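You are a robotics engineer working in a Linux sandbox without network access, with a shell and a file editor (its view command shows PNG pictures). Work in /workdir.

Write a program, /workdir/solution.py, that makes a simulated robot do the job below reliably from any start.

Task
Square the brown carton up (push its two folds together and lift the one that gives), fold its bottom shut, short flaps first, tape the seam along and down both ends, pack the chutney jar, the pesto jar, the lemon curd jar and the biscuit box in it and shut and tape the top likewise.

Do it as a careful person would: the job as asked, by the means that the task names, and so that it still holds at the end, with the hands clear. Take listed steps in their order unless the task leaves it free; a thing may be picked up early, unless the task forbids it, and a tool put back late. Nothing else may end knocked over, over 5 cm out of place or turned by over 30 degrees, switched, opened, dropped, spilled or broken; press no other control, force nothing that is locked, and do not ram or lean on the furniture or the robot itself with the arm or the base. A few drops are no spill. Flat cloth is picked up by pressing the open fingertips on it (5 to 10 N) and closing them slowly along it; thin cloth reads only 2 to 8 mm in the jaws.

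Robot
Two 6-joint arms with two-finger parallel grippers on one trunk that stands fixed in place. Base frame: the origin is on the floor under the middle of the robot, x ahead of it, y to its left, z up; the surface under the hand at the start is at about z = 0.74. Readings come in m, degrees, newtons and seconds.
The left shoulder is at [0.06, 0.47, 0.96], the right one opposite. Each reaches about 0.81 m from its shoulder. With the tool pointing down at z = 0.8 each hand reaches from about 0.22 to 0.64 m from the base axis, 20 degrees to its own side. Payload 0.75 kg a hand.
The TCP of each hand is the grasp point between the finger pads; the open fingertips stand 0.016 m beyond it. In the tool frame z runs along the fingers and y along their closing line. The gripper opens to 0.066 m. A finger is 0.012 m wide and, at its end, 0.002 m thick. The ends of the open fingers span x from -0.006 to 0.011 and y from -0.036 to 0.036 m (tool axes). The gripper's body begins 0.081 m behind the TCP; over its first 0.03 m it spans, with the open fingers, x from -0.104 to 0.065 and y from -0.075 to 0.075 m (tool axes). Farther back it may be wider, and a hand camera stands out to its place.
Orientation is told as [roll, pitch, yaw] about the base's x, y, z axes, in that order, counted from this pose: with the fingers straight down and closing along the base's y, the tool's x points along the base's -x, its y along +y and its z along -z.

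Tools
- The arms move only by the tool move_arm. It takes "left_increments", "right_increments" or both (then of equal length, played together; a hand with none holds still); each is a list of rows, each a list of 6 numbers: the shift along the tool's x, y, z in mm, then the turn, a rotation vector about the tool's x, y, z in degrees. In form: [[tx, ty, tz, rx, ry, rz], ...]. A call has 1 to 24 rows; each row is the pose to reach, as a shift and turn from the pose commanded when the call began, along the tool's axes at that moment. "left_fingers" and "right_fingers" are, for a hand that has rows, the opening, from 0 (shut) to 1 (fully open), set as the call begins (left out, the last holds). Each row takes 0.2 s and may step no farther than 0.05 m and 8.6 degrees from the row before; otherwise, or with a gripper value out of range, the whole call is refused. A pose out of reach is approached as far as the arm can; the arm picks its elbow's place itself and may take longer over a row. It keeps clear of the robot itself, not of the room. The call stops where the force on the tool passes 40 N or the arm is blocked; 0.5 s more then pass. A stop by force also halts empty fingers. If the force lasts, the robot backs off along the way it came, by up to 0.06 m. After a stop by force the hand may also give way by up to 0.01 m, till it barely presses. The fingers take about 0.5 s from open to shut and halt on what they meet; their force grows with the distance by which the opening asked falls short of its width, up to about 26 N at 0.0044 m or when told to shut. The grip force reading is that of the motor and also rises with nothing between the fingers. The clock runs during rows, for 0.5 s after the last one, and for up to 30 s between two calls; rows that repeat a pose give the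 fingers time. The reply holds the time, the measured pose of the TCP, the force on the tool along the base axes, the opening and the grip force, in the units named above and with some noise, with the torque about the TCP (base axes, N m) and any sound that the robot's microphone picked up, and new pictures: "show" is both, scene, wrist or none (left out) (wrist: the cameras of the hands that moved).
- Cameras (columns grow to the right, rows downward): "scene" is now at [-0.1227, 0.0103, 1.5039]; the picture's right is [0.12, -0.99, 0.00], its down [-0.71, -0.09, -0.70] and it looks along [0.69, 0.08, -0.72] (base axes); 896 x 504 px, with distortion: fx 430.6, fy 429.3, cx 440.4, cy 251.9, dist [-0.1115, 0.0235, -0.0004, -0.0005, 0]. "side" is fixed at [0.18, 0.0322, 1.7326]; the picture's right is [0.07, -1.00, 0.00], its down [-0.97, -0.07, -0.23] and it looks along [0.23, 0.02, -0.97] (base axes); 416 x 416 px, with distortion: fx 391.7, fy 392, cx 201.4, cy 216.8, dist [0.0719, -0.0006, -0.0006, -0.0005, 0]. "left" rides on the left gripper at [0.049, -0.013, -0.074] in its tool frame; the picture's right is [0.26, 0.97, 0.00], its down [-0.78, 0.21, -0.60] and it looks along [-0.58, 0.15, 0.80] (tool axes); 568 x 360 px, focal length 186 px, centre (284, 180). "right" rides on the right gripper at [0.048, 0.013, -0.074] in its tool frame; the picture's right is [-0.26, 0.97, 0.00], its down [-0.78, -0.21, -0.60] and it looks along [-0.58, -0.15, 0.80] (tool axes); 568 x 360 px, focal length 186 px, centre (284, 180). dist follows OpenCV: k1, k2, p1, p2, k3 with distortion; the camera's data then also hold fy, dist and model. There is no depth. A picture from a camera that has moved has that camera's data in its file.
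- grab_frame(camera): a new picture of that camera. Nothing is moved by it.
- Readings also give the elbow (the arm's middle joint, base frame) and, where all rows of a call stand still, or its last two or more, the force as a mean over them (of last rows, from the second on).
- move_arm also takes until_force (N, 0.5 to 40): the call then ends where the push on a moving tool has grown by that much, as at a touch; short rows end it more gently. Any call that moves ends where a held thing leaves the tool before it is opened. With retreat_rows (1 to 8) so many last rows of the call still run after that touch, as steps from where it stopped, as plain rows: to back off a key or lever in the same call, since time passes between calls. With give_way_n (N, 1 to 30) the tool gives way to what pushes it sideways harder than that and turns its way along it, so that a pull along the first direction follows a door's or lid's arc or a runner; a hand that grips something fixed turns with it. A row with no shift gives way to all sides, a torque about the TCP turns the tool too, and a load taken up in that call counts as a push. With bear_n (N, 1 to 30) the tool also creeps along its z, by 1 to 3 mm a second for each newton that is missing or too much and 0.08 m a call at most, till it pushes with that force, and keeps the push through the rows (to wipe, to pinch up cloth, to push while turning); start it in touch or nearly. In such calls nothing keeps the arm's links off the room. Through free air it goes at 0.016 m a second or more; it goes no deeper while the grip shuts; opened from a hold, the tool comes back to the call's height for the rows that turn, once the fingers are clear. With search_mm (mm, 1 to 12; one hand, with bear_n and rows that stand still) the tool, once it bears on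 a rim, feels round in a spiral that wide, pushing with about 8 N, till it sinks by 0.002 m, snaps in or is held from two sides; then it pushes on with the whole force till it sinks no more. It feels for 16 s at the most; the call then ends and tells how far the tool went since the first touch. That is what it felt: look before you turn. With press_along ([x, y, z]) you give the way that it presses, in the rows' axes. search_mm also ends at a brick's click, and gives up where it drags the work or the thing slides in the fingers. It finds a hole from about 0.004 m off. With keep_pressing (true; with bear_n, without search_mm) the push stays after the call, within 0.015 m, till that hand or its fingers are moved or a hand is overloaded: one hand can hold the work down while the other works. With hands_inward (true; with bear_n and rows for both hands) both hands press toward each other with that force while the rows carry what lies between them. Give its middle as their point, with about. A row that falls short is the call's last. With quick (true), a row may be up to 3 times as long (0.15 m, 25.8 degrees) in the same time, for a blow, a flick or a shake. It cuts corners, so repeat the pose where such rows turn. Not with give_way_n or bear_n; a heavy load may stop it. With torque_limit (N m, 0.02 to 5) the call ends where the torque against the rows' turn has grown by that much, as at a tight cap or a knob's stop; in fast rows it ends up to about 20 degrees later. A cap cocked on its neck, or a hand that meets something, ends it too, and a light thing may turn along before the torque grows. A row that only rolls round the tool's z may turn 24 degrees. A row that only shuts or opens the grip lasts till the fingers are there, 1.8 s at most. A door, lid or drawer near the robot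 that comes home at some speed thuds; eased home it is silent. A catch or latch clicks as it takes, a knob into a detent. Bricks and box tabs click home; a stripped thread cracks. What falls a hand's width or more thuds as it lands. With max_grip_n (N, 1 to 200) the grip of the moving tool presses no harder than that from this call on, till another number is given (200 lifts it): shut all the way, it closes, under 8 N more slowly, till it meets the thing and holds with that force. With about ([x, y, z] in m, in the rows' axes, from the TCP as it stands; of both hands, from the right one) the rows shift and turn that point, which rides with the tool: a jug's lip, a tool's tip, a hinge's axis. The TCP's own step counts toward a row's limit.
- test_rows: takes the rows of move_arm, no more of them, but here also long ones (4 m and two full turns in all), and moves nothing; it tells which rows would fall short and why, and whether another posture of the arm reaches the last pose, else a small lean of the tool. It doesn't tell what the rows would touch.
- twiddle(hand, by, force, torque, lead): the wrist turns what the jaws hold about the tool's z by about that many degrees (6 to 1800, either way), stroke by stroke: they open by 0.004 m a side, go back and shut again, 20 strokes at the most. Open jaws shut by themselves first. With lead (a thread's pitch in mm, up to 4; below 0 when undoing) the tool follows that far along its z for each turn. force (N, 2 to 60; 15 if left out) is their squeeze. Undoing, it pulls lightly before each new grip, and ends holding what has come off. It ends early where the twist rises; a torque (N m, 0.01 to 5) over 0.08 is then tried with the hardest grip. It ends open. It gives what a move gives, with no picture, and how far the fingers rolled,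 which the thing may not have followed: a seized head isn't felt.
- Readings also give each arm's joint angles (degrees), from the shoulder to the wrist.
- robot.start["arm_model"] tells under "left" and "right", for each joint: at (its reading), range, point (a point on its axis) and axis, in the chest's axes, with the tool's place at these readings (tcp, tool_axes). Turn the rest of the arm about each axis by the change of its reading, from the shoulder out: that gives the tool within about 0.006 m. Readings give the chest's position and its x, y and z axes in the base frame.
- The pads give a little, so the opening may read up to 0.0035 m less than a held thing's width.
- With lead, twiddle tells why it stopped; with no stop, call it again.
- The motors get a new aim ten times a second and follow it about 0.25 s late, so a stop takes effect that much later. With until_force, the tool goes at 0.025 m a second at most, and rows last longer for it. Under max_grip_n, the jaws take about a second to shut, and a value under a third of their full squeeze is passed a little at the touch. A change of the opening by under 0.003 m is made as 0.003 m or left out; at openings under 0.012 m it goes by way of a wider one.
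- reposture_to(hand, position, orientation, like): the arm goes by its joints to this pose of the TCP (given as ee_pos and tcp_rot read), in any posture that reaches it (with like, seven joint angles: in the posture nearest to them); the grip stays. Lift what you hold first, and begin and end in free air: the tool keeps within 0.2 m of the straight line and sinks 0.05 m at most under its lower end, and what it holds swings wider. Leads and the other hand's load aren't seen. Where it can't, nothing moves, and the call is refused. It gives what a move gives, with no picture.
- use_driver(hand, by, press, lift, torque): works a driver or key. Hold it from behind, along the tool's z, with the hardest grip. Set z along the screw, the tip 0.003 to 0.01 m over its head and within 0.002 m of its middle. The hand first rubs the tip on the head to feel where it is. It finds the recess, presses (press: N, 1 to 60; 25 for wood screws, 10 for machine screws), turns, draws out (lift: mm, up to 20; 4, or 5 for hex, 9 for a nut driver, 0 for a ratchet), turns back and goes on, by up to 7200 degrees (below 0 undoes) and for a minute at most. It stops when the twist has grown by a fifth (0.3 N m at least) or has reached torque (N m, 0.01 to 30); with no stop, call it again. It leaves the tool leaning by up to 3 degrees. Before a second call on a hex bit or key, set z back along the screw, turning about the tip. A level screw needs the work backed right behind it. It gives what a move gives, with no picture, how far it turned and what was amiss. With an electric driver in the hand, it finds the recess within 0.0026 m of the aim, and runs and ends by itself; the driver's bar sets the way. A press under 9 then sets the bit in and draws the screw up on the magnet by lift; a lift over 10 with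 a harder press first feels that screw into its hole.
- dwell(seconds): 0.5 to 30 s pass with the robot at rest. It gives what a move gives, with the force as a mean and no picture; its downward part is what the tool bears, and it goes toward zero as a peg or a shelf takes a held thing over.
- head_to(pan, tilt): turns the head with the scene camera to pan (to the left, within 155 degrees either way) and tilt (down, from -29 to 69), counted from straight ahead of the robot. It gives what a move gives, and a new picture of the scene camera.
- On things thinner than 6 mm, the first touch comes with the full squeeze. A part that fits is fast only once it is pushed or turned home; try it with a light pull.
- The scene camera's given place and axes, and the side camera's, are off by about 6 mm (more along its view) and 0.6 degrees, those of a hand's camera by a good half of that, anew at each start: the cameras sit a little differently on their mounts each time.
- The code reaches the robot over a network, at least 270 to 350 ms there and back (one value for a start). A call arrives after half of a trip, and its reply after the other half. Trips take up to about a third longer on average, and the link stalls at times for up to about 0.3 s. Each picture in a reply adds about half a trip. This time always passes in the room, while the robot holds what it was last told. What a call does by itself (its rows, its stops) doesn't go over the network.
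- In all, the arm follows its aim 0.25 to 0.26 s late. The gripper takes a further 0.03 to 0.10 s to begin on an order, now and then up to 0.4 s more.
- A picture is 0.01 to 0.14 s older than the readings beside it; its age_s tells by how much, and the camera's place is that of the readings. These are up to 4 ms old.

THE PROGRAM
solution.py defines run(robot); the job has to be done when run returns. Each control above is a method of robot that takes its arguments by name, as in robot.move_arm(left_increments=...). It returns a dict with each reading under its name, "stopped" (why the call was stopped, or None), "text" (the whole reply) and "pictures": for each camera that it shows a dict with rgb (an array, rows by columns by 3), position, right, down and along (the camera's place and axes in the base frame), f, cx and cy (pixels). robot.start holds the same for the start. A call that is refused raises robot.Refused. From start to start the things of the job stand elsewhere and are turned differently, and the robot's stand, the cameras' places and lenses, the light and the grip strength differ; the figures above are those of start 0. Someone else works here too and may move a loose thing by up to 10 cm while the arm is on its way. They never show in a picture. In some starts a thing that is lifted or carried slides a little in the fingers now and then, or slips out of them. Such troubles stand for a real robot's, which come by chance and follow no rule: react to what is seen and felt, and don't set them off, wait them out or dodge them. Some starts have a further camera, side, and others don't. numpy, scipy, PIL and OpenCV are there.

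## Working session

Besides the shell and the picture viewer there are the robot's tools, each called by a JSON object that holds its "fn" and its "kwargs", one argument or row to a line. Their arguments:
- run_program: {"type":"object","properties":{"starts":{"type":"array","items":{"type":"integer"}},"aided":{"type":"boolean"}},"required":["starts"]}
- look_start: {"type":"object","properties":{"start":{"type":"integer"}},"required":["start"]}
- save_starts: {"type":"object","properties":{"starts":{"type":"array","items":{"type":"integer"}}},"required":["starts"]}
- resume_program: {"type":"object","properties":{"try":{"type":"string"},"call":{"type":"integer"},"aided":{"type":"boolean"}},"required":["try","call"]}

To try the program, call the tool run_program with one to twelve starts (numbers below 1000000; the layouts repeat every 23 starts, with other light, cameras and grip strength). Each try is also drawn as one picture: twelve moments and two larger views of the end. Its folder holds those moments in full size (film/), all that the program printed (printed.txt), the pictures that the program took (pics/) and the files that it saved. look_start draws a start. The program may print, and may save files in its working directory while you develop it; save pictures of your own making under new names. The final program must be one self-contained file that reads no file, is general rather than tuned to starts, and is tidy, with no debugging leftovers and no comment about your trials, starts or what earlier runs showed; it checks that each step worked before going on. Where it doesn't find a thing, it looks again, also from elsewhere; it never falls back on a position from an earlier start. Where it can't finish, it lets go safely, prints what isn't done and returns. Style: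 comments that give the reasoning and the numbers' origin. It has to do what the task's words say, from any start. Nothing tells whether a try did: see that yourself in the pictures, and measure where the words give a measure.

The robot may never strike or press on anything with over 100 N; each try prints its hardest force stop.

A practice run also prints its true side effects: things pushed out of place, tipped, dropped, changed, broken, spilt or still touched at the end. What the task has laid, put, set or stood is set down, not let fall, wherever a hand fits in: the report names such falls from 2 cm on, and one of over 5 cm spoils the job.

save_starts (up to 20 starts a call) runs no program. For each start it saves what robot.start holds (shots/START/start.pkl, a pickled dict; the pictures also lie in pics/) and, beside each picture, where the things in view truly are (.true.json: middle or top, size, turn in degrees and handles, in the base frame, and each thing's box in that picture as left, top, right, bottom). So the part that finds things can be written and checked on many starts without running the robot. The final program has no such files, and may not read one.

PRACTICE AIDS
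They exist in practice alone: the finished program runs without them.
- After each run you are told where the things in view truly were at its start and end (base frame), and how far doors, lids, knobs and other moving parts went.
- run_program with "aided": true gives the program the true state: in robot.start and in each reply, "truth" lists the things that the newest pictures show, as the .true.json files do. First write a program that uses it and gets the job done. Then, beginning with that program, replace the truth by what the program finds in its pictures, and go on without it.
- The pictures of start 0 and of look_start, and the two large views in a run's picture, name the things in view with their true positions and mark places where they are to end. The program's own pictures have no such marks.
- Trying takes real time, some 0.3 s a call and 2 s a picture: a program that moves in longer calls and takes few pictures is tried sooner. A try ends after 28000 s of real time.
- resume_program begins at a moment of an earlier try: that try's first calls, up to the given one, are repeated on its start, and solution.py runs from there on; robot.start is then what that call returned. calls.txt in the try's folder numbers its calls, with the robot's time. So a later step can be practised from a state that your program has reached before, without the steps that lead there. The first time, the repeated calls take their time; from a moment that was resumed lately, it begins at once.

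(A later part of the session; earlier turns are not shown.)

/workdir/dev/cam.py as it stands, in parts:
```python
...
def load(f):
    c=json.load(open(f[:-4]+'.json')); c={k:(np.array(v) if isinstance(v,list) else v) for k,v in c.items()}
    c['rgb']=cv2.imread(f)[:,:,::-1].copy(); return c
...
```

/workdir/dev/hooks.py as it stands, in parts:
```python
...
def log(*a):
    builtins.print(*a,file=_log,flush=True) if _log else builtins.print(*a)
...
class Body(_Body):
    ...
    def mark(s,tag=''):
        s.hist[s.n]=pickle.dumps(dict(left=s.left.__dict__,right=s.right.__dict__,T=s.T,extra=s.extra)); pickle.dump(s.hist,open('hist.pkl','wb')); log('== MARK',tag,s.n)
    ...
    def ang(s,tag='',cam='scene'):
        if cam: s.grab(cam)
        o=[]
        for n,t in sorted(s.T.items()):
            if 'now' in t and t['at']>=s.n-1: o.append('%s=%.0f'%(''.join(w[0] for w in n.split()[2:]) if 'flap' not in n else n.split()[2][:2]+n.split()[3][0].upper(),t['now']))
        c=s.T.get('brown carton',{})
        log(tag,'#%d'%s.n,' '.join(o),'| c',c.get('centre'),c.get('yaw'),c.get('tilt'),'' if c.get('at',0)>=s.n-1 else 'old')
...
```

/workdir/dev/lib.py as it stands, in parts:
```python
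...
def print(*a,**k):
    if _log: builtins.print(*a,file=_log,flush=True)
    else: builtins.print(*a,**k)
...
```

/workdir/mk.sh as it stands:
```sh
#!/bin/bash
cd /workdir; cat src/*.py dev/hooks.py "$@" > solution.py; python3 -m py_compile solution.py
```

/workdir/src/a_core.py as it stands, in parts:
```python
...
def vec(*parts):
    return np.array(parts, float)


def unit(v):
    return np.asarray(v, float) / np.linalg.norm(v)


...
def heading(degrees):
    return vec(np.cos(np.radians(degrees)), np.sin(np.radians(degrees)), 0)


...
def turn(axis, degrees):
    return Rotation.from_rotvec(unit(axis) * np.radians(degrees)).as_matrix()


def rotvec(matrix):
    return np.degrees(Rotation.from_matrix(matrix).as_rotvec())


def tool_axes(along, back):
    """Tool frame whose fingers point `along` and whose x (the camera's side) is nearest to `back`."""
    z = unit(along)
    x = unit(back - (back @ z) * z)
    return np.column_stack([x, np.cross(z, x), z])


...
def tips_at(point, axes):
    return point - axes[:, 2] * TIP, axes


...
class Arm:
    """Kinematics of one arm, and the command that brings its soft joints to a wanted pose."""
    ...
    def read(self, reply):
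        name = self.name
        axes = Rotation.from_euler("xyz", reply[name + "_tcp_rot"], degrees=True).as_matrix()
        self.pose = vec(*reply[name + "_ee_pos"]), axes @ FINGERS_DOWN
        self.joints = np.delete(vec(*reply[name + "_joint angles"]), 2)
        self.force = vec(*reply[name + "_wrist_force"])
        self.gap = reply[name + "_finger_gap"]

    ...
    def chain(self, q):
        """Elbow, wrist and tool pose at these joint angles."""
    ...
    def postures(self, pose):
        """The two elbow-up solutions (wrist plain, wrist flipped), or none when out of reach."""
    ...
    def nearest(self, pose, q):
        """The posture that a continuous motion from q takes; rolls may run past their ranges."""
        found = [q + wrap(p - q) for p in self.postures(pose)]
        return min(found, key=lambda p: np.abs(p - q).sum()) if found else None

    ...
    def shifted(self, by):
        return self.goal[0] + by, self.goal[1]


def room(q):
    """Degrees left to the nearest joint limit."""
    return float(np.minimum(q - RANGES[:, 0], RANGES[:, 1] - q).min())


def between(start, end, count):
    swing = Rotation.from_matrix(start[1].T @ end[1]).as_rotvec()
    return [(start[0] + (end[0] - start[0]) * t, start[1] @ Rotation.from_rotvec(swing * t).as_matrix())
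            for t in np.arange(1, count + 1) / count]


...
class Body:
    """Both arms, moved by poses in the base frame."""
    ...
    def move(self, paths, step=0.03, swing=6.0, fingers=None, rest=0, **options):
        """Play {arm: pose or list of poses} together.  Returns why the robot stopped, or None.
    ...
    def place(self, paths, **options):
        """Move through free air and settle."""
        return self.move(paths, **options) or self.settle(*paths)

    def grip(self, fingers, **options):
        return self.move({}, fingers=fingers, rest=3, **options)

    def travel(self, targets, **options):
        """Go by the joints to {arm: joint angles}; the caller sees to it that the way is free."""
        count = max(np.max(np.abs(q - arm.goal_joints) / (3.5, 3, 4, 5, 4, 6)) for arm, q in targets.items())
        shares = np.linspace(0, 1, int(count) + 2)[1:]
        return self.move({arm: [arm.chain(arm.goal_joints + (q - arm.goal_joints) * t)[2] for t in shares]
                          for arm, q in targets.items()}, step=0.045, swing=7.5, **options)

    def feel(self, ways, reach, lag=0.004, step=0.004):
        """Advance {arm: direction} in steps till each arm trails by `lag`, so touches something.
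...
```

```bash
cd /workdir && cat > dev/dry.py <<'E'
import glob
for f in sorted(glob.glob('/workdir/src/*.py')): exec(open(f).read())
np.set_printoptions(precision=3,suppress=True,linewidth=200)
A=vec
def jp(q): return ' '.join('%5.0f'%x for x in q) if q is not None else 'none'
def dry(arm,q,poses,show=3):
    cur=arm.chain(q)[2]; k=0; worst=(999,999,0)
    for p in poses:
        n=int(max(np.linalg.norm(p[0]-cur[0])/.03,np.linalg.norm(rotvec(cur[1].T@p[1]))/6))+1
        for s in between(cur,p,n):
            q2=arm.nearest(s,q)
            if q2 is None: print('unreachable',s[0]); return None
            worst=(min(worst[0],room(q2)),min(worst[1],abs(q2[4])),max(worst[2],np.abs(q2-q).max())); q=q2; k+=1
            if show and k%show==0: print('  ',jp(q),s[0])
        cur=p
    print('end',jp(q),'room %.0f minq5 %.0f maxstep %.0f'%worst); return q
def low(arm,q):
    p,R=arm.chain(q)[2]
    pts=[A(0,y,.016) for y in(-.036,.036)]+[A(x,y,z) for x,y,z in((0,.075,-.085),(0,-.075,-.085),(-.104,0,-.085),(-.104,0,-.125),(.065,0,-.08))]
    P=np.array([p+R@t for t in pts]); return P[P[:,2].argmin()]
def jdry(arm,q0,q1):
    for t in np.linspace(0,1,7): q=q0+(q1-q0)*t; print('  ',jp(q),arm.chain(q)[2][0],'low',low(arm,q))
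R=Arm('right');L=Arm('left')
E
cat > /tmp/ik.py <<'E'
exec(open('/workdir/dev/dry.py').read())
import pickle
st=pickle.loads(pickle.load(open('/workdir/runs/025_start0/hist.pkl','rb'))[55]); print(jp(st['right']['goal_joints']),jp(st['left']['goal_joints']))
o=vec(.404,-.138,.74);u=heading(-64);v=np.cross(Z,u)
H=o-v*.0505+Z*.148
ax=tool_axes(v*np.cos(.35)-Z*np.sin(.35),u)
P=H-v*.05+Z*.008
pre=(P-v*.05+Z*.12,ax)
q=R.postures(pre)[0]
jdry(R,st['right']['goal_joints'],q)
q=dry(R,q,[(P-v*.06+Z*.01,ax),(P,ax)])
mid=(P+Z*.13+v*.05,turn(u,-35)@ax)
vv=heading(-90)
q=dry(R,q,[mid,(vec(.37,-.12,1.02)+vv*.073,tool_axes(-Z,np.cross(vv,Z)))],2)
E
python3 /tmp/ik.py
```

```text
   33    21    82     4    76    10    53     7   113    29    22   -38
      33    21    82     4    76    10 [ 0.436 -0.212  0.954] low [ 0.449 -0.244  0.936]
      40    14    93   -12    72    13 [ 0.409 -0.229  0.956] low [ 0.394 -0.2    0.934]
      48     7   104   -29    67    17 [ 0.389 -0.241  0.968] low [ 0.374 -0.22   0.938]
      55    -0   115   -45    62    20 [ 0.371 -0.243  0.985] low [ 0.359 -0.229  0.95 ]
      63    -8   126   -62    57    24 [ 0.349 -0.235  1.002] low [ 0.341 -0.227  0.965]
      70   -15   137   -79    53    27 [ 0.315 -0.219  1.014] low [ 0.313 -0.216  0.975]
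      78   -22   148   -95    48    31 [ 0.269 -0.204  1.016] low [ 0.174 -0.25   0.975]
      80    -4   155  -113    55    61 [ 0.262 -0.207  0.933]
      71     8   151  -127    56    72 [ 0.296 -0.191  0.899]
end    68    11   148  -130    55    73 room 22 minq5 49 maxstep 10
      62    -3   140  -105    31    39 [ 0.329 -0.175  0.939]
      57    -7   126   -51    29   -20 [ 0.344 -0.167  0.983]
      53    -5   109   -21    46   -52 [ 0.359 -0.16   1.026]
      54    -3   106   -23    51   -40 [ 0.36  -0.163  1.025]
      54    -1   103   -23    56   -29 [ 0.361 -0.167  1.025]
      53     1   100   -22    61   -19 [ 0.362 -0.17   1.024]
      53     3    97   -20    66   -10 [ 0.363 -0.173  1.024]
      52     5    94   -17    71    -1 [ 0.364 -0.177  1.023]
      50     6    91   -14    75     8 [ 0.365 -0.18   1.022]
      48     8    88   -11    79    16 [ 0.367 -0.183  1.022]
      46     9    86    -8    82    25 [ 0.368 -0.186  1.021]
      44    10    84    -4    84    33 [ 0.369 -0.19   1.021]
      42    11    83     0    86    42 [ 0.37  -0.193  1.02 ]
end    42    11    83     0    86    42 room 33 minq5 27 maxstep 30
```

```bash
cd /workdir && cat > dev/e7.py <<'E'
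def cframe(b):
    c=b.T['brown carton']; u=heading(c['yaw']); return A(*c['centre'][:2],.74),u,np.cross(Z,u)
def dump(b,*names):
    for n,t in sorted(b.T.items()):
        if t['at']>=b.n-1 and any(k in n for k in names): log('    ',n,{k:v for k,v in t.items() if k not in('name','box','at','moves','shut_open')})
def run(robot):
    b=Body(robot,resume=('025',55)); L,R=b.arms
    o,u,v=cframe(b)
    H=o-v*.0505+Z*.148
    ax=tool_axes(v*np.cos(.35)-Z*np.sin(.35),u)
    P=H-v*.05+Z*.008
    b.move({L:L.shifted(Y*.08+Z*.05)})
    b.travel({R:R.postures((P-v*.05+Z*.12,ax))[0]})
    b.move({R:(P-v*.06+Z*.01,ax)},step=.02); b.st('pre',[R]); b.ang()
    b.place({R:(P,ax)},step=.02); b.st('in',[R]); b.ang()
    b.grip({R:0}); b.st('grip',[R]); b.ang(); b.mark()
    b.move({R:(P+Z*.06+v*.02,turn(u,-15)@ax)},step=.015,swing=3); b.ang()
    b.move({R:(P+Z*.13+v*.05,turn(u,-35)@ax)},step=.015,swing=3); b.ang()
    vv=heading(-90)
    b.move({R:(vec(.37,-.12,1.02)+vv*.073,tool_axes(-Z,np.cross(vv,Z)))},step=.015,swing=4); b.st('hang',[R]); b.ang(); dump(b,'carton'); b.mark()
    for dz in(.03,.015,.012):
        b.move({R:R.shifted(-Z*dz)},step=.01); b.st('down',[R]); b.ang()
    b.grip({R:.6}); b.ang(); b.move({R:R.shifted(Z*.08)}); b.ang(); dump(b,'carton'); b.mark()
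E
./mk.sh dev/e7.py
```

```text
(no output)
```

{"fn": "resume_program", "kwargs": {
  "try": "025_start0",
  "call": 55,
  "aided": true
}}

```text
start 0: the program ran to its end; ended at 109 s after 26 calls; force stops 1, the hardest at 48 N; side effects: none; picture: runs/026_start0/film.png
truly, at the start (base frame, m): brown carton middle [0.358, 0.006, 0.742], turned -72.0 degrees; chutney jar middle [0.684, 0.192, 0.778], turned 73.0 degrees; brown carton inside top [0.316, -0.008, 0.818], turned -72.0 degrees; pesto jar middle [0.605, 0.204, 0.778], turned 82.0 degrees; lemon curd jar middle [0.526, 0.217, 0.778], turned 91.0 degrees; biscuit box middle [0.447, 0.229, 0.774], turned 81.0 degrees; brown carton back bottom flap middle [0.319, -0.164, 0.751], turned to 0.0 degrees (shut 90.0, open 0.0); brown carton back wall middle [0.404, -0.137, 0.751], turned to 178.0 degrees (shut 90.0, open 0.0); brown carton front bottom flap middle [0.274, -0.021, 0.742], turned to 0.0 degrees (shut 90.0, open 0.0); brown carton left bottom flap middle [0.27, 0.004, 0.748], turned to 0.0 degrees (shut 90.0, open 0.0); brown carton left wall middle [0.351, 0.03, 0.748], turned to 2.0 degrees (shut 90.0, open 0.0); brown carton back top flap middle [0.488, -0.11, 0.751], turned to 0.0 degrees (shut 90.0, open 0.0); brown carton front top flap middle [0.443, 0.033, 0.742], turned to 0.0 degrees (shut 90.0, open 0.0); brown carton left top flap middle [0.432, 0.055, 0.748], turned to 0.0 degrees (shut 90.0, open 0.0); pantry tray middle [0.558, 0.212, 0.746], turned 81.0 degrees
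truly, at the end (base frame, m): brown carton middle [0.371, -0.03, 0.866], turned -179.0 degrees; chutney jar middle [0.684, 0.192, 0.778], turned 73.0 degrees; brown carton inside top [0.372, -0.107, 0.911], turned -179.0 degrees; pesto jar middle [0.605, 0.204, 0.778], turned 82.0 degrees; lemon curd jar middle [0.526, 0.217, 0.778], turned 91.0 degrees; biscuit box middle [0.447, 0.229, 0.774], turned 81.0 degrees; brown carton back bottom flap middle [0.341, -0.181, 0.955], turned to -0.4 degrees (shut 90.0, open 0.0); brown carton left bottom flap middle [0.457, -0.104, 0.951], turned to 0.0 degrees (shut 90.0, open 0.0); brown carton right bottom flap middle [0.254, -0.107, 0.951], turned to 0.0 degrees (shut 90.0, open 0.0); brown carton front bottom flap middle [0.371, -0.031, 0.955], turned to 1.2 degrees (shut 90.0, open 0.0); brown carton back wall middle [0.341, -0.181, 0.866], turned to 102.8 degrees (shut 90.0, open 0.0); brown carton left wall middle [0.457, -0.104, 0.866], turned to 77.2 degrees (shut 90.0, open 0.0); brown carton right wall middle [0.254, -0.108, 0.866], turned to 77.2 degrees (shut 90.0, open 0.0); brown carton back top flap middle [0.341, -0.182, 0.778], turned to -0.9 degrees (shut 90.0, open 0.0); brown carton left top flap middle [0.457, -0.104, 0.782], turned to 0.0 degrees (shut 90.0, open 0.0); brown carton front top flap middle [0.371, -0.031, 0.778], turned to 1.0 degrees (shut 90.0, open 0.0)
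truly, parts that move: brown carton back bottom flap turns from 90 (shut) to 0 (open) degrees: 0 at the start, -13.1 to 0.2 on the way, -0.4 at the end; brown carton back wall turns from 90 (shut) to 0 (open) degrees: 178 at the start, 45 to 178 on the way, 102.8 at the end; brown carton front bottom flap turns from 90 (shut) to 0 (open) degrees: 0 at the start, 0 to 1.6 on the way, 1.2 at the end; brown carton left bottom flap turns from 90 (shut) to 0 (open) degrees: 0 at the start, 0 to 0 on the way, 0 at the end; brown carton left wall turns from 90 (shut) to 0 (open) degrees: 2 at the start, 2 to 135 on the way, 77.2 at the end; brown carton back top flap turns from 90 (shut) to 0 (open) degrees: 0 at the start, -5.1 to 0 on the way, -0.9 at the end; brown carton front top flap turns from 90 (shut) to 0 (open) degrees: 0 at the start, 0 to 1 on the way, 1 at the end; brown carton left top flap turns from 90 (shut) to 0 (open) degrees: 0 at the start, 0 to 0 on the way, 0 at the end
```

```bash
cd /workdir && W=230 ./L; python3 dev/mont.py last scene 0.9 4 300,100,720,440
```

```text
/workdir/runs/026_start0/ 01:12
pre #58 r tip[ 0.269 -0.195  0.904] lag[ 4. -7. -4.] F[1. 1. 3.] g0.0659
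 #59 baB=0 baT=0 bw=92 frB=1 leB=0 leT=0 lw=88 riB=0 riT=0 rw=88 | c [0.404, -0.138, 0.742] -64.0 0 
in #61 r tip[ 0.324 -0.174  0.892] lag[ 3. -1. -1.] F[0. 1. 4.] g0.0659
 #62 baB=0 baT=0 bw=92 frB=1 leB=0 leT=0 lw=88 riB=0 riT=0 rw=88 | c [0.404, -0.138, 0.742] -64.0 0 
grip #63 r tip[ 0.326 -0.174  0.897] lag[ 1. -2. -6.] F[-2. -1.  8.] g0.0097
 #64 baB=-2 baT=0 bw=92 frB=1 leB=0 leT=0 lw=88 riB=0 riT=0 rw=88 | c [0.406, -0.137, 0.742] -63.0 0 
== MARK  64
 #66 baB=-13 baT=0 bw=94 frB=1 leB=0 leT=0 lw=86 riB=0 riT=0 rw=86 | c [0.383, -0.146, 0.769] -63.0 15 
 #68 baB=-3 baT=0 bw=96 frB=1 leB=0 leT=0 lw=84 riB=0 riT=0 rw=84 | c [0.315, -0.186, 0.845] -62.0 50 
hang #70 r tip[ 0.367 -0.19   1.005] lag[ 3. -3. -1.] F[-6. -6. -4.] g0.0025
 #71 baB=-2 baT=0 bw=103 frB=1 leB=0 leT=0 lw=77 riB=0 riT=0 rw=77 | c [0.371, -0.039, 0.902] -178.0 87 
     brown carton {'centre': [0.371, -0.039, 0.902], 'size': [0.2, 0.101, 0.004], 'yaw': -178.0, 'tilt': 87, 'foot_top_z': [0.849, 0.954]}
     brown carton back bottom flap {'centre': [0.344, -0.187, 0.999], 'handles': [[0.312, -0.187, 1.029]], 'axis': [-1.0, -0.04, 0.02], 'pivot': [0.343, -0.187, 0.961], 'now': -2.5}
     brown carton back top flap {'centre': [0.341, -0.195, 0.822], 'handles': [[0.341, -0.196, 0.792]], 'axis': [1.0, 0.04, -0.02], 'pivot': [0.342, -0.193, 0.86], 'now': 0.0}
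     brown carton back wall {'centre': [0.342, -0.19, 0.91], 'axis': [0.02, 0.06, 1.0], 'pivot': [0.242, -0.192, 0.912], 'now': 103.2}
     brown carton front bottom flap {'centre': [0.372, -0.035, 0.99], 'handles': [[0.405, -0.033, 1.019]], 'axis': [1.0, 0.04, -0.02], 'pivot': [0.372, -0.036, 0.952], 'now': 1.2}
     brown carton inside {'top': [0.374, -0.113, 0.95], 'size': [0.188, 0.138], 'yaw': -178.0}
     brown carton left bottom flap {'centre': [0.46, -0.107, 0.989], 'handles': [[0.456, -0.128, 1.02]], 'axis': [-0.19, -0.98, 0.06], 'pivot': [0.459, -0.109, 0.951], 'now': 0.0}
     brown carton left top flap {'centre': [0.457, -0.116, 0.819], 'handles': [[0.456, -0.118, 0.79]], 'axis': [0.19, 0.98, -0.06], 'pivot': [0.458, -0.114, 0.857], 'now': 0.0}
     brown carton left wall {'centre': [0.458, -0.111, 0.904], 'axis': [0.02, 0.06, 1.0], 'pivot': [0.442, -0.184, 0.908], 'now': 76.8}
     brown carton right bottom flap {'centre': [0.256, -0.113, 0.993], 'handles': [[0.261, -0.088, 1.021]], 'axis': [0.19, 0.98, -0.06], 'pivot': [0.256, -0.115, 0.955], 'now': 0.0}
     brown carton right top flap {'centre': [0.254, -0.122, 0.823], 'handles': [[0.253, -0.124, 0.793]], 'axis': [-0.19, -0.98, 0.06], 'pivot': [0.254, -0.12, 0.861], 'now': 0.0}
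     brown carton right wall {'centre': [0.255, -0.118, 0.908], 'axis': [0.02, 0.06, 1.0], 'pivot': [0.271, -0.045, 0.904], 'now': 76.8}
== MARK  71
down #72 r tip[ 0.366 -0.192  0.975] lag[ 4. -1. -1.] F[0. 2. 2.] g0.0025
 #73 baB=-2 baT=0 bw=103 frB=1 leB=0 leT=0 lw=77 riB=0 riT=0 rw=77 | c [0.371, -0.041, 0.871] -178.0 87 
down #74 r tip[ 0.367 -0.191  0.962] lag[ 3. -2. -3.] F[ 0. -0.  9.] g0.0025
 #75 baB=0 baT=-0 bw=103 frB=1 leB=0 leT=0 lw=77 riB=0 riT=0 rw=77 | c [0.372, -0.036, 0.868] -178.0 90 
down #76 r tip[ 0.364 -0.184  0.961] lag[  6.  -9. -14.] F[-3.  2. 24.] g0.0025
 #77 baB=-0 baT=-5 bw=103 frB=1 leB=0 leT=0 lw=77 riB=0 riT=0 rw=77 | c [0.37, -0.029, 0.866] -179.0 90 
 #79 baB=-0 baT=-1 bw=103 frB=1 leB=0 leT=0 lw=77 riB=0 riT=0 rw=77 | c [0.371, -0.03, 0.866] -179.0 90 
 #81 baB=-0 baT=-1 bw=103 frB=1 frT=1 leB=0 leT=0 lw=77 riB=0 rw=77 | c [0.371, -0.03, 0.866] -179.0 90 
     brown carton {'centre': [0.371, -0.03, 0.866], 'size': [0.2, 0.101, 0.004], 'yaw': -179.0, 'tilt': 90, 'foot_top_z': [0.816, 0.917]}
     brown carton back bottom flap {'centre': [0.341, -0.181, 0.955], 'handles': [[0.308, -0.182, 0.985]], 'axis': [-1.0, -0.02, 0.0], 'pivot': [0.341, -0.181, 0.917], 'now': -0.4}
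     brown carton back top flap {'centre': [0.341, -0.182, 0.778], 'handles': [[0.341, -0.182, 0.748]], 'axis': [1.0, 0.02, 0.0], 'pivot': [0.341, -0.181, 0.816], 'now': -0.9}
     brown carton back wall {'centre': [0.341, -0.181, 0.866], 'axis': [0.0, 0.0, 1.0], 'pivot': [0.241, -0.181, 0.866], 'now': 102.8}
     brown carton front bottom flap {'centre': [0.371, -0.031, 0.955], 'handles': [[0.403, -0.031, 0.985]], 'axis': [1.0, 0.02, 0.0], 'pivot': [0.371, -0.03, 0.917], 'now': 1.2}
     brown carton front top flap {'centre': [0.371, -0.031, 0.778], 'handles': [[0.371, -0.032, 0.748]], 'axis': [-1.0, -0.02, 0.0], 'pivot': [0.371, -0.03, 0.816], 'now': 1.0}
     brown carton inside {'top': [0.372, -0.107, 0.911], 'size': [0.188, 0.138], 'yaw': -179.0}
     brown carton left bottom flap {'centre': [0.457, -0.104, 0.951], 'handles': [[0.453, -0.127, 0.981]], 'axis': [-0.2, -0.98, 0.0], 'pivot': [0.457, -0.104, 0.913], 'now': 0.0}
     brown carton left top flap {'centre': [0.457, -0.104, 0.782], 'handles': [[0.457, -0.104, 0.752]], 'axis': [0.2, 0.98, 0.0], 'pivot': [0.457, -0.104, 0.82], 'now': 0.0}
     brown carton left wall {'centre': [0.457, -0.104, 0.866], 'axis': [0.0, 0.0, 1.0], 'pivot': [0.441, -0.177, 0.866], 'now': 77.2}
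     brown carton right bottom flap {'centre': [0.254, -0.107, 0.951], 'handles': [[0.259, -0.084, 0.981]], 'axis': [0.2, 0.98, 0.0], 'pivot': [0.254, -0.107, 0.913], 'now': 0.0}
     brown carton right wall {'centre': [0.254, -0.108, 0.866], 'axis': [0.0, 0.0, 1.0], 'pivot': [0.271, -0.034, 0.866], 'now': 77.2}
== MARK  81
/workdir/runs/026_start0 12 (1512, 918)
```

View /workdir/v/m.png

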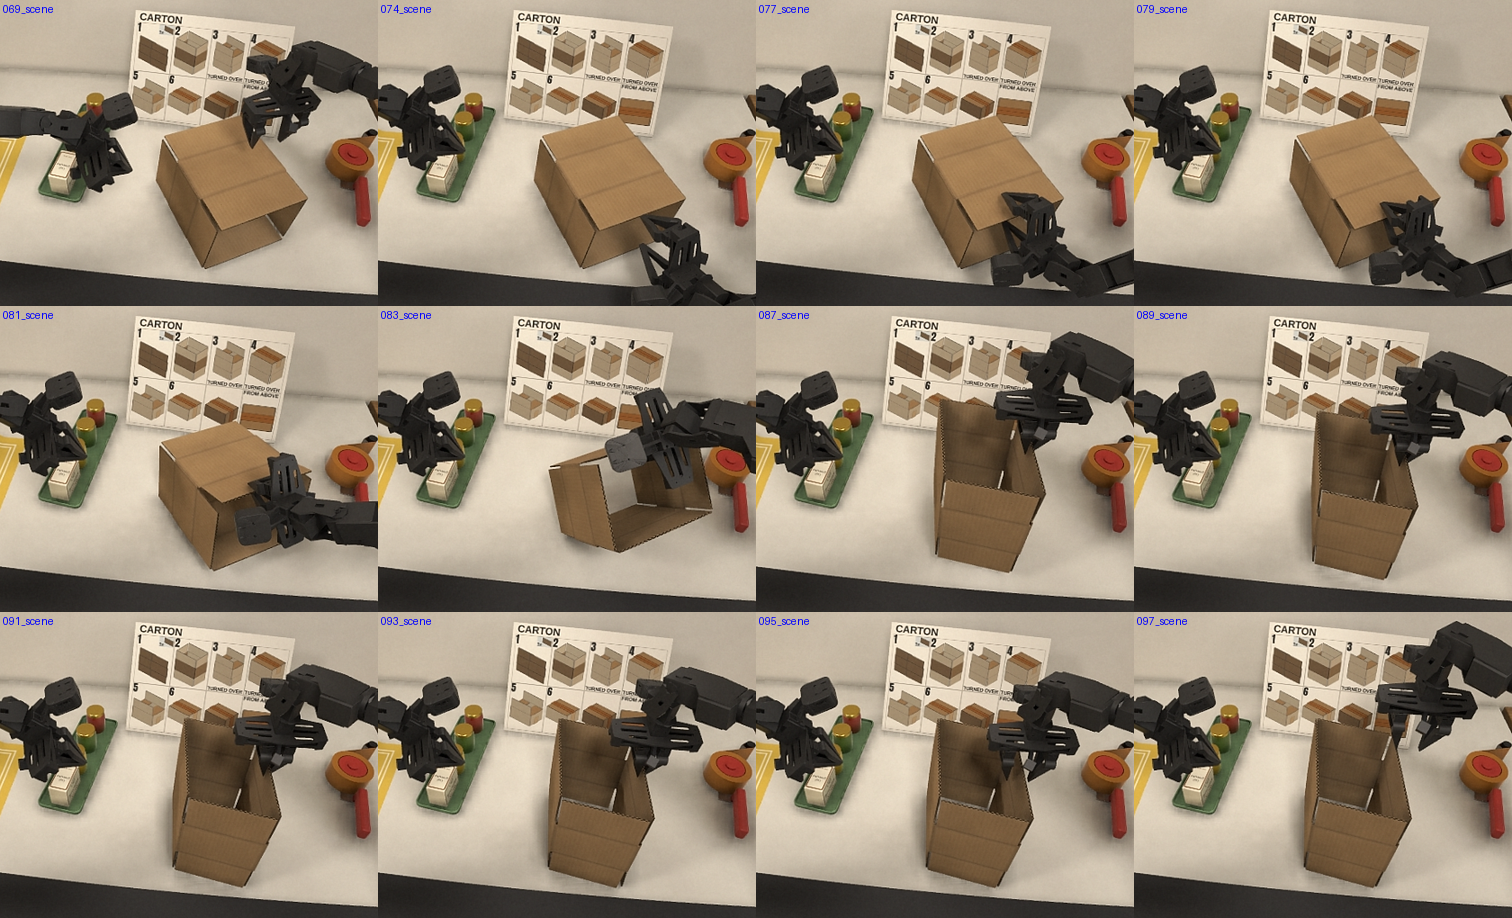

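```bash
cd /workdir
cat >> dev/hooks.py <<'E'
def dump(b,*names):
    for n,t in sorted(b.T.items()):
        if t['at']>=b.n-1 and any(k in n for k in names): log('    ',n,{k:v for k,v in t.items() if k not in('name','box','at','moves','shut_open')})
def cframe(b):
    c=b.T['brown carton']; u=heading(c['yaw']); return A(*c['centre'][:2],.74),u,np.cross(Z,u)
def hinge(b,name):
    t=b.T['brown carton '+name+' flap']; ax=unit(A(*t['axis'])); return A(*t['pivot']),ax,np.cross(ax,Z)
E
cat > dev/e8.py <<'E'
def run(robot):
    b=Body(robot,resume=('026',81)); L,R=b.arms
    h,ax,inw=hinge(b,'front bottom'); log(h,ax,inw)
    la=tool_axes(-Z+X*.25,-X)
    b.move({L:L.shifted(Z*.1)},fingers={L:.7,R:0})
    P=h+Z*.055+X*.03
    b.move({L:(P+Z*.07,la),R:(A(.24,-.17,1.04),tool_axes(-Z+Y*.3,X))}); b.place({L:(P,la)}); b.grip({L:0}); b.st('hold'); b.ang(); b.mark()
    def fold(name,ra,angs,r=.045):
        h,ax,inw=hinge(b,name)
        def at(a,r,off=.004):
            t=np.radians(a); d=Z*np.cos(t)+inw*np.sin(t); n=-inw*np.cos(t)+Z*np.sin(t)
            return tips_at(h+d*r+n*off,ra)
        b.move({R:at(0,.11,.03)}); b.place({R:at(0,.06,.025)})
        last=0
        for A_ in angs:
            b.move({R:[at(a,.06-.025*min(1,a/90)) for a in np.arange(last,A_+1,10)]},step=.012,rest=2); b.st(A_,[R]); b.ang()
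            b.move({R:[at(a,.06-.025*min(1,a/90),.006) for a in np.arange(A_,19,-10)]},step=.012,rest=2); b.ang('   back'); last=20
        b.move({R:R.shifted(Z*.07)}); b.mark()
    fold('right bottom',tool_axes(-Z+X*.3+Y*.15,X),(60,90,110,130,150))
E
./mk.sh dev/e8.py
```

```text
(no output)
```

{"fn": "resume_program", "kwargs": {
  "try": "026_start0",
  "call": 81,
  "aided": true
}}

```text
start 0: the program crashed; ended at 111 s after 1 calls; force stops 0; side effects: none; picture: runs/027_start0/film.png
truly, at the start (base frame, m): brown carton middle [0.358, 0.006, 0.742], turned -72.0 degrees; chutney jar middle [0.684, 0.192, 0.778], turned 73.0 degrees; brown carton inside top [0.316, -0.008, 0.818], turned -72.0 degrees; pesto jar middle [0.605, 0.204, 0.778], turned 82.0 degrees; lemon curd jar middle [0.526, 0.217, 0.778], turned 91.0 degrees; biscuit box middle [0.447, 0.229, 0.774], turned 81.0 degrees; brown carton back bottom flap middle [0.319, -0.164, 0.751], turned to 0.0 degrees (shut 90.0, open 0.0); brown carton back wall middle [0.404, -0.137, 0.751], turned to 178.0 degrees (shut 90.0, open 0.0); brown carton front bottom flap middle [0.274, -0.021, 0.742], turned to 0.0 degrees (shut 90.0, open 0.0); brown carton left bottom flap middle [0.27, 0.004, 0.748], turned to 0.0 degrees (shut 90.0, open 0.0); brown carton left wall middle [0.351, 0.03, 0.748], turned to 2.0 degrees (shut 90.0, open 0.0); brown carton back top flap middle [0.488, -0.11, 0.751], turned to 0.0 degrees (shut 90.0, open 0.0); brown carton front top flap middle [0.443, 0.033, 0.742], turned to 0.0 degrees (shut 90.0, open 0.0); brown carton left top flap middle [0.432, 0.055, 0.748], turned to 0.0 degrees (shut 90.0, open 0.0); pantry tray middle [0.558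, 0.212, 0.746], turned 81.0 degrees
truly, at the end (base frame, m): brown carton middle [0.371, -0.03, 0.866], turned -179.0 degrees; chutney jar middle [0.684, 0.192, 0.778], turned 73.0 degrees; brown carton inside top [0.372, -0.107, 0.911], turned -179.0 degrees; pesto jar middle [0.605, 0.204, 0.778], turned 82.0 degrees; lemon curd jar middle [0.526, 0.217, 0.778], turned 91.0 degrees; biscuit box middle [0.447, 0.229, 0.774], turned 81.0 degrees; brown carton back bottom flap middle [0.341, -0.181, 0.955], turned to -0.4 degrees (shut 90.0, open 0.0); brown carton left bottom flap middle [0.457, -0.104, 0.951], turned to 0.0 degrees (shut 90.0, open 0.0); brown carton right bottom flap middle [0.254, -0.107, 0.951], turned to 0.0 degrees (shut 90.0, open 0.0); brown carton front bottom flap middle [0.371, -0.031, 0.955], turned to 1.2 degrees (shut 90.0, open 0.0); brown carton back wall middle [0.341, -0.181, 0.866], turned to 102.8 degrees (shut 90.0, open 0.0); brown carton left wall middle [0.457, -0.104, 0.866], turned to 77.2 degrees (shut 90.0, open 0.0); brown carton right wall middle [0.254, -0.108, 0.866], turned to 77.2 degrees (shut 90.0, open 0.0); brown carton back top flap middle [0.341, -0.182, 0.778], turned to -0.9 degrees (shut 90.0, open 0.0); brown carton left top flap middle [0.457, -0.104, 0.782], turned to 0.0 degrees (shut 90.0, open 0.0); brown carton right top flap middle [0.254, -0.107, 0.782], turned to 0.0 degrees (shut 90.0, open 0.0)
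truly, parts that move: brown carton back bottom flap turns from 90 (shut) to 0 (open) degrees: 0 at the start, -13.1 to 0.2 on the way, -0.4 at the end; brown carton back wall turns from 90 (shut) to 0 (open) degrees: 178 at the start, 91.6 to 178 on the way, 102.8 at the end; brown carton front bottom flap turns from 90 (shut) to 0 (open) degrees: 0 at the start, 0 to 1.2 on the way, 1.2 at the end; brown carton left bottom flap turns from 90 (shut) to 0 (open) degrees: 0 at the start, 0 to 0 on the way, 0 at the end; brown carton left wall turns from 90 (shut) to 0 (open) degrees: 2 at the start, 2 to 88.4 on the way, 77.2 at the end; brown carton back top flap turns from 90 (shut) to 0 (open) degrees: 0 at the start, -5.1 to 0 on the way, -0.9 at the end; brown carton front top flap turns from 90 (shut) to 0 (open) degrees: 0 at the start, 0 to 1 on the way, 1 at the end; brown carton left top flap turns from 90 (shut) to 0 (open) degrees: 0 at the start, 0 to 0 on the way, 0 at the end
Traceback (most recent call last):
  File "solution.py", line 351, in run
    b.move({L:(P+Z*.07,la),R:(A(.24,-.17,1.04),tool_axes(-Z+Y*.3,X))}); b.place({L:(P,la)}); b.grip({L:0}); b.st('hold'); b.ang(); b.mark()
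    ~~~~~~^^^^^^^^^^^^^^^^^^^^^^^^^^^^^^^^^^^^^^^^^^^^^^^^^^^^^^^^^^^^
  File "solution.py", line 227, in move
    rows[arm] += [arm.aim(pose) for pose in between(arm.goal, end, max(1, int(np.ceil(count - 1e-6))))]
                  ~~~~~~~^^^^^^
  File "solution.py", line 142, in aim
    raise Failed(f"the {self.name} arm cannot reach {np.round(pose[0], 3)}")
<run_path>.Failed: the left arm cannot reach [ 0.393 -0.013  1.048]
```

```bash
cd /workdir && ./L; python3 dev/mont.py last scene 0.9 4 300,100,720,440
```

```text
/workdir/runs/027_start0/ 01:13
[ 0.371 -0.03   0.917] [0.9998 0.02   0.    ] [ 0.02   -0.9998  0.    ]
/workdir/runs/027_start0 1 (378, 306)
```

View /workdir/v/m.png

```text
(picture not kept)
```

```bash
cd /workdir && python3 - <<'E'
s=open('dev/e8.py').read()
s=s.replace("la=tool_axes(-Z+X*.25,-X)","la=tool_axes(-Z-Y*.36,-X)")
s=s.replace("P=h+Z*.055+X*.03","P=h+Z*.052+X*.02+Y*.012")
s=s.replace("b.move({L:(P+Z*.07,la),","b.move({L:(P+Z*.06+Y*.015,la),")
open('dev/e8.py','w').write(s)
E
./mk.sh dev/e8.py
```

```text
(no output)
```

{"fn": "resume_program", "kwargs": {
  "try": "026_start0",
  "call": 81,
  "aided": true
}}

```text
start 0: the program ran to its end; ended at 167 s after 31 calls; force stops 0; side effects: carton front bottom is still touched; picture: runs/028_start0/film.png
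truly, at the start (base frame, m): brown carton middle [0.358, 0.006, 0.742], turned -72.0 degrees; chutney jar middle [0.684, 0.192, 0.778], turned 73.0 degrees; brown carton inside top [0.316, -0.008, 0.818], turned -72.0 degrees; pesto jar middle [0.605, 0.204, 0.778], turned 82.0 degrees; lemon curd jar middle [0.526, 0.217, 0.778], turned 91.0 degrees; biscuit box middle [0.447, 0.229, 0.774], turned 81.0 degrees; brown carton back bottom flap middle [0.319, -0.164, 0.751], turned to 0.0 degrees (shut 90.0, open 0.0); brown carton back wall middle [0.404, -0.137, 0.751], turned to 178.0 degrees (shut 90.0, open 0.0); brown carton front bottom flap middle [0.274, -0.021, 0.742], turned to 0.0 degrees (shut 90.0, open 0.0); brown carton left bottom flap middle [0.27, 0.004, 0.748], turned to 0.0 degrees (shut 90.0, open 0.0); brown carton left wall middle [0.351, 0.03, 0.748], turned to 2.0 degrees (shut 90.0, open 0.0); brown carton back top flap middle [0.488, -0.11, 0.751], turned to 0.0 degrees (shut 90.0, open 0.0); brown carton front top flap middle [0.443, 0.033, 0.742], turned to 0.0 degrees (shut 90.0, open 0.0); brown carton left top flap middle [0.432, 0.055, 0.748], turned to 0.0 degrees (shut 90.0, open 0.0); pantry tray middle [0.558, 0.212, 0.746], turned 81.0 degrees
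truly, at the end (base frame, m): brown carton middle [0.372, -0.039, 0.865], turned 177.0 degrees; chutney jar middle [0.684, 0.192, 0.778], turned 73.0 degrees; brown carton inside top [0.368, -0.102, 0.927], turned 177.0 degrees; pesto jar middle [0.605, 0.204, 0.778], turned 82.0 degrees; lemon curd jar middle [0.526, 0.217, 0.778], turned 91.0 degrees; biscuit box middle [0.447, 0.229, 0.774], turned 81.0 degrees; brown carton front bottom flap middle [0.373, -0.015, 0.951], turned to -3.5 degrees (shut 90.0, open 0.0); brown carton left bottom flap middle [0.468, -0.098, 0.967], turned to 0.0 degrees (shut 90.0, open 0.0); brown carton right bottom flap middle [0.266, -0.087, 0.966], turned to 1.3 degrees (shut 90.0, open 0.0); brown carton left wall middle [0.467, -0.119, 0.884], turned to 88.4 degrees (shut 90.0, open 0.0); brown carton back bottom flap middle [0.361, -0.166, 0.989], turned to -0.4 degrees (shut 90.0, open 0.0); brown carton right wall middle [0.264, -0.108, 0.884], turned to 88.4 degrees (shut 90.0, open 0.0); brown carton back wall middle [0.36, -0.188, 0.903], turned to 91.6 degrees (shut 90.0, open 0.0); brown carton front top flap middle [0.371, -0.061, 0.779], turned to 0.5 degrees (shut 90.0, open 0.0); brown carton left top flap middle [0.467, -0.14, 0.802], turned to 0.0 degrees (shut 90.0, open 0.0); brown carton right top flap middle [0.263, -0.129, 0.802], turned to 0.0 degrees (shut 90.0, open 0.0)
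truly, parts that move: brown carton back bottom flap turns from 90 (shut) to 0 (open) degrees: 0 at the start, -0.4 to 0 on the way, -0.4 at the end; brown carton back wall turns from 90 (shut) to 0 (open) degrees: 178 at the start, 79.5 to 178 on the way, 91.6 at the end; brown carton front bottom flap turns from 90 (shut) to 0 (open) degrees: 0 at the start, -5.8 to 1.2 on the way, -3.5 at the end; brown carton left bottom flap turns from 90 (shut) to 0 (open) degrees: 0 at the start, 0 to 0 on the way, 0 at the end; brown carton left wall turns from 90 (shut) to 0 (open) degrees: 2 at the start, 2 to 100.5 on the way, 88.4 at the end; brown carton back top flap turns from 90 (shut) to 0 (open) degrees: 0 at the start, -0.9 to 0 on the way, -0.9 at the end; brown carton front top flap turns from 90 (shut) to 0 (open) degrees: 0 at the start, 0 to 1 on the way, 0.5 at the end; brown carton left top flap turns from 90 (shut) to 0 (open) degrees: 0 at the start, 0 to 0 on the way, 0 at the end
```

```bash
cd /workdir && ./L; python3 dev/mont.py last scene 0.9 4 300,100,720,440
```

```text
/workdir/runs/028_start0/ 01:23
[ 0.371 -0.03   0.917] [0.9998 0.02   0.    ] [ 0.02   -0.9998  0.    ]
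hold #87 l tip[ 0.389 -0.024  0.95 ] lag[2. 0. 4.] F[-3.  4. -0.] g0.0025 r tip[ 0.235 -0.164  1.028] lag[ 5. -2. -4.] F[ 3.  6. -0.] g0.0000
 #88 baB=-0 bw=102 frB=-3 frT=1 leB=0 leT=0 lw=78 riB=0 riT=0 rw=78 | c [0.369, -0.042, 0.869] 176.0 75 
== MARK  88
60 #92 r tip[ 0.275 -0.101  0.961] lag[ 6. -3. -2.] F[-1.  0.  3.] g0.0000
 #93 baB=-0 bw=80 frB=-3 frT=1 leB=0 leT=0 lw=100 riB=1 riT=0 rw=100 | c [0.372, -0.04, 0.868] 177.0 75 
   back #95 baB=-0 bw=92 frB=-3 frT=1 leB=0 leT=0 lw=88 riB=1 riT=0 rw=88 | c [0.372, -0.04, 0.868] 177.0 75 
90 #96 r tip[ 0.275 -0.102  0.939] lag[ 6. -2. -2.] F[-1.  0.  3.] g0.0000
 #97 baB=-0 baT=-1 bw=80 frB=-3 frT=1 leB=0 lw=100 riB=1 riT=0 rw=100 | c [0.372, -0.04, 0.867] 177.0 75 
   back #99 baB=-0 bw=92 frB=-3 frT=1 leB=0 leT=0 lw=88 riB=1 riT=0 rw=88 | c [0.371, -0.04, 0.867] 177.0 75 
110 #100 r tip[ 0.274 -0.1    0.929] lag[ 5. -4. -4.] F[-1.  0.  2.] g0.0000
 #101 baB=-0 baT=-1 bw=80 frB=-4 frT=1 leB=0 lw=100 riB=2 riT=0 rw=100 | c [0.372, -0.039, 0.866] 177.0 76 
   back #103 baB=-0 bw=92 frB=-4 frT=1 leB=0 leT=0 lw=88 riB=2 riT=0 rw=88 | c [0.371, -0.039, 0.866] 177.0 76 
130 #104 r tip[ 0.271 -0.098  0.919] lag[ 4. -5. -6.] F[1. 1. 4.] g0.0000
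 #105 baB=-0 baT=-1 bw=82 frB=-6 frT=1 leB=0 lw=98 riB=2 riT=0 rw=98 | c [0.373, -0.036, 0.865] 177.0 79 
   back #107 baB=-0 bw=92 frB=-3 frT=1 leB=0 leT=0 lw=88 riB=2 riT=0 rw=88 | c [0.372, -0.039, 0.866] 177.0 76 
150 #108 r tip[ 0.263 -0.096  0.909] lag[ 5. -4. -4.] F[1. 0. 3.] g0.0000
 #109 baB=-0 baT=-1 bw=89 frB=-5 frT=0 leB=0 lw=91 riB=1 riT=0 rw=91 | c [0.373, -0.037, 0.865] 177.0 78 
   back #111 baB=-0 bw=92 frB=-4 frT=0 leB=0 leT=0 lw=88 riB=1 riT=0 rw=88 | c [0.372, -0.039, 0.865] 177.0 76 
== MARK  112
/workdir/runs/028_start0 12 (1512, 918)
```

View /workdir/v/m.png

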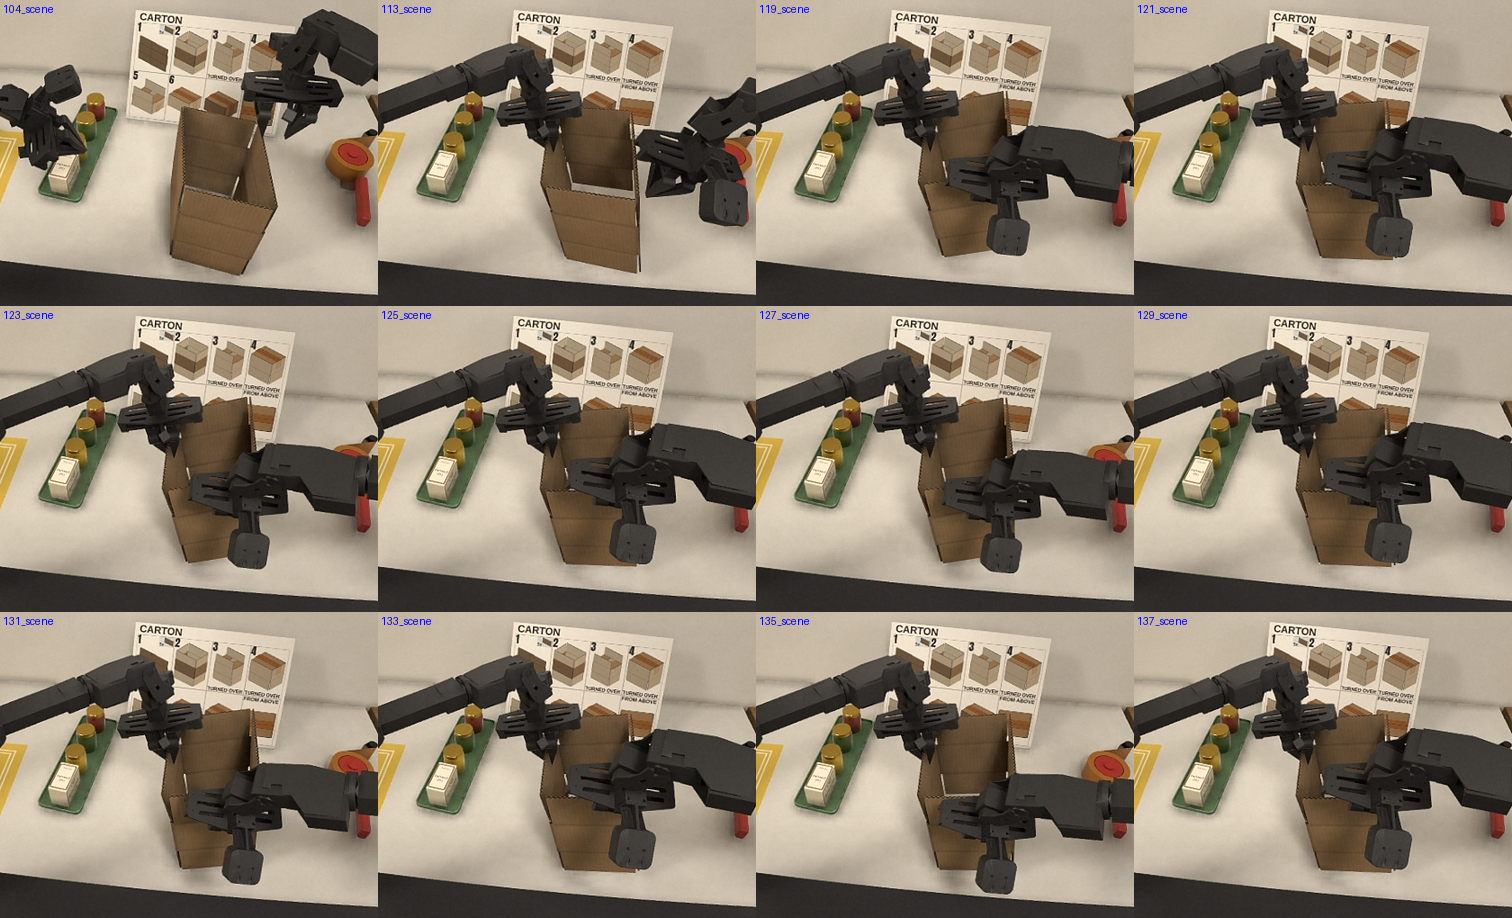

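```bash
cd /workdir
cat > dev/e9.py <<'E'
def run(robot):
    b=Body(robot,resume=('026',64)); L,R=b.arms
    o,u,v=cframe(b); P,ax=R.goal
    c=A(.36,-.06,0); vv=heading(-135)
    b.move({R:[(P+Z*.06+v*.02,turn(u,-15)@ax),(P+Z*.13+v*.05,turn(u,-35)@ax),(vec(.37,-.19,1.02),tool_axes(-Z,heading(180))),(c+Z*1.0+vv*.073,tool_axes(-Z,np.cross(vv,Z)))]},step=.015,swing=4)
    b.place({R:R.shifted(-Z*.03)}); b.feel({R:-Z},.03,lag=.002,step=.003); b.st('down',[R])
    b.grip({R:.6}); b.move({R:R.shifted(Z*.06)},fingers={R:.6}); b.ang(); b.mark()
    a=heading(135)
    axs={L:tool_axes(-Z-a*.3,a),R:tool_axes(-Z+a*.3,-a)}
    H={}
    for n in('left bottom','right bottom'):
        h,_,inw=hinge(b,n); H[L if inw@a<0 else R]=(h,inw); log(n,h,inw)
    def at(arm,ang,r,off=.004):
        h,inw=H[arm]; t=np.radians(ang); d=Z*np.cos(t)+inw*np.sin(t); n=-inw*np.cos(t)+Z*np.sin(t)
        return tips_at(h+d*r+n*off,axs[arm])
    b.move({m:at(m,0,.11,.03) for m in b.arms},fingers={L:0,R:0}); b.place({m:at(m,0,.06,.022) for m in b.arms}); b.ang(); b.mark()
    last=0
    for A_ in (30,60,90,110,130):
        b.move({m:[at(m,k,.06-.02*min(1,k/90)) for k in np.arange(last,A_+1,10)] for m in b.arms},step=.012,rest=2); b.st(A_); b.ang(); b.mark()
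        last=max(0,A_-60)
        b.move({m:[at(m,k,.06-.02*min(1,k/90),.006) for k in np.arange(A_,last-1,-10)] for m in b.arms},step=.012,rest=2); b.ang('   back')
E
./mk.sh dev/e9.py
```

```text
(no output)
```

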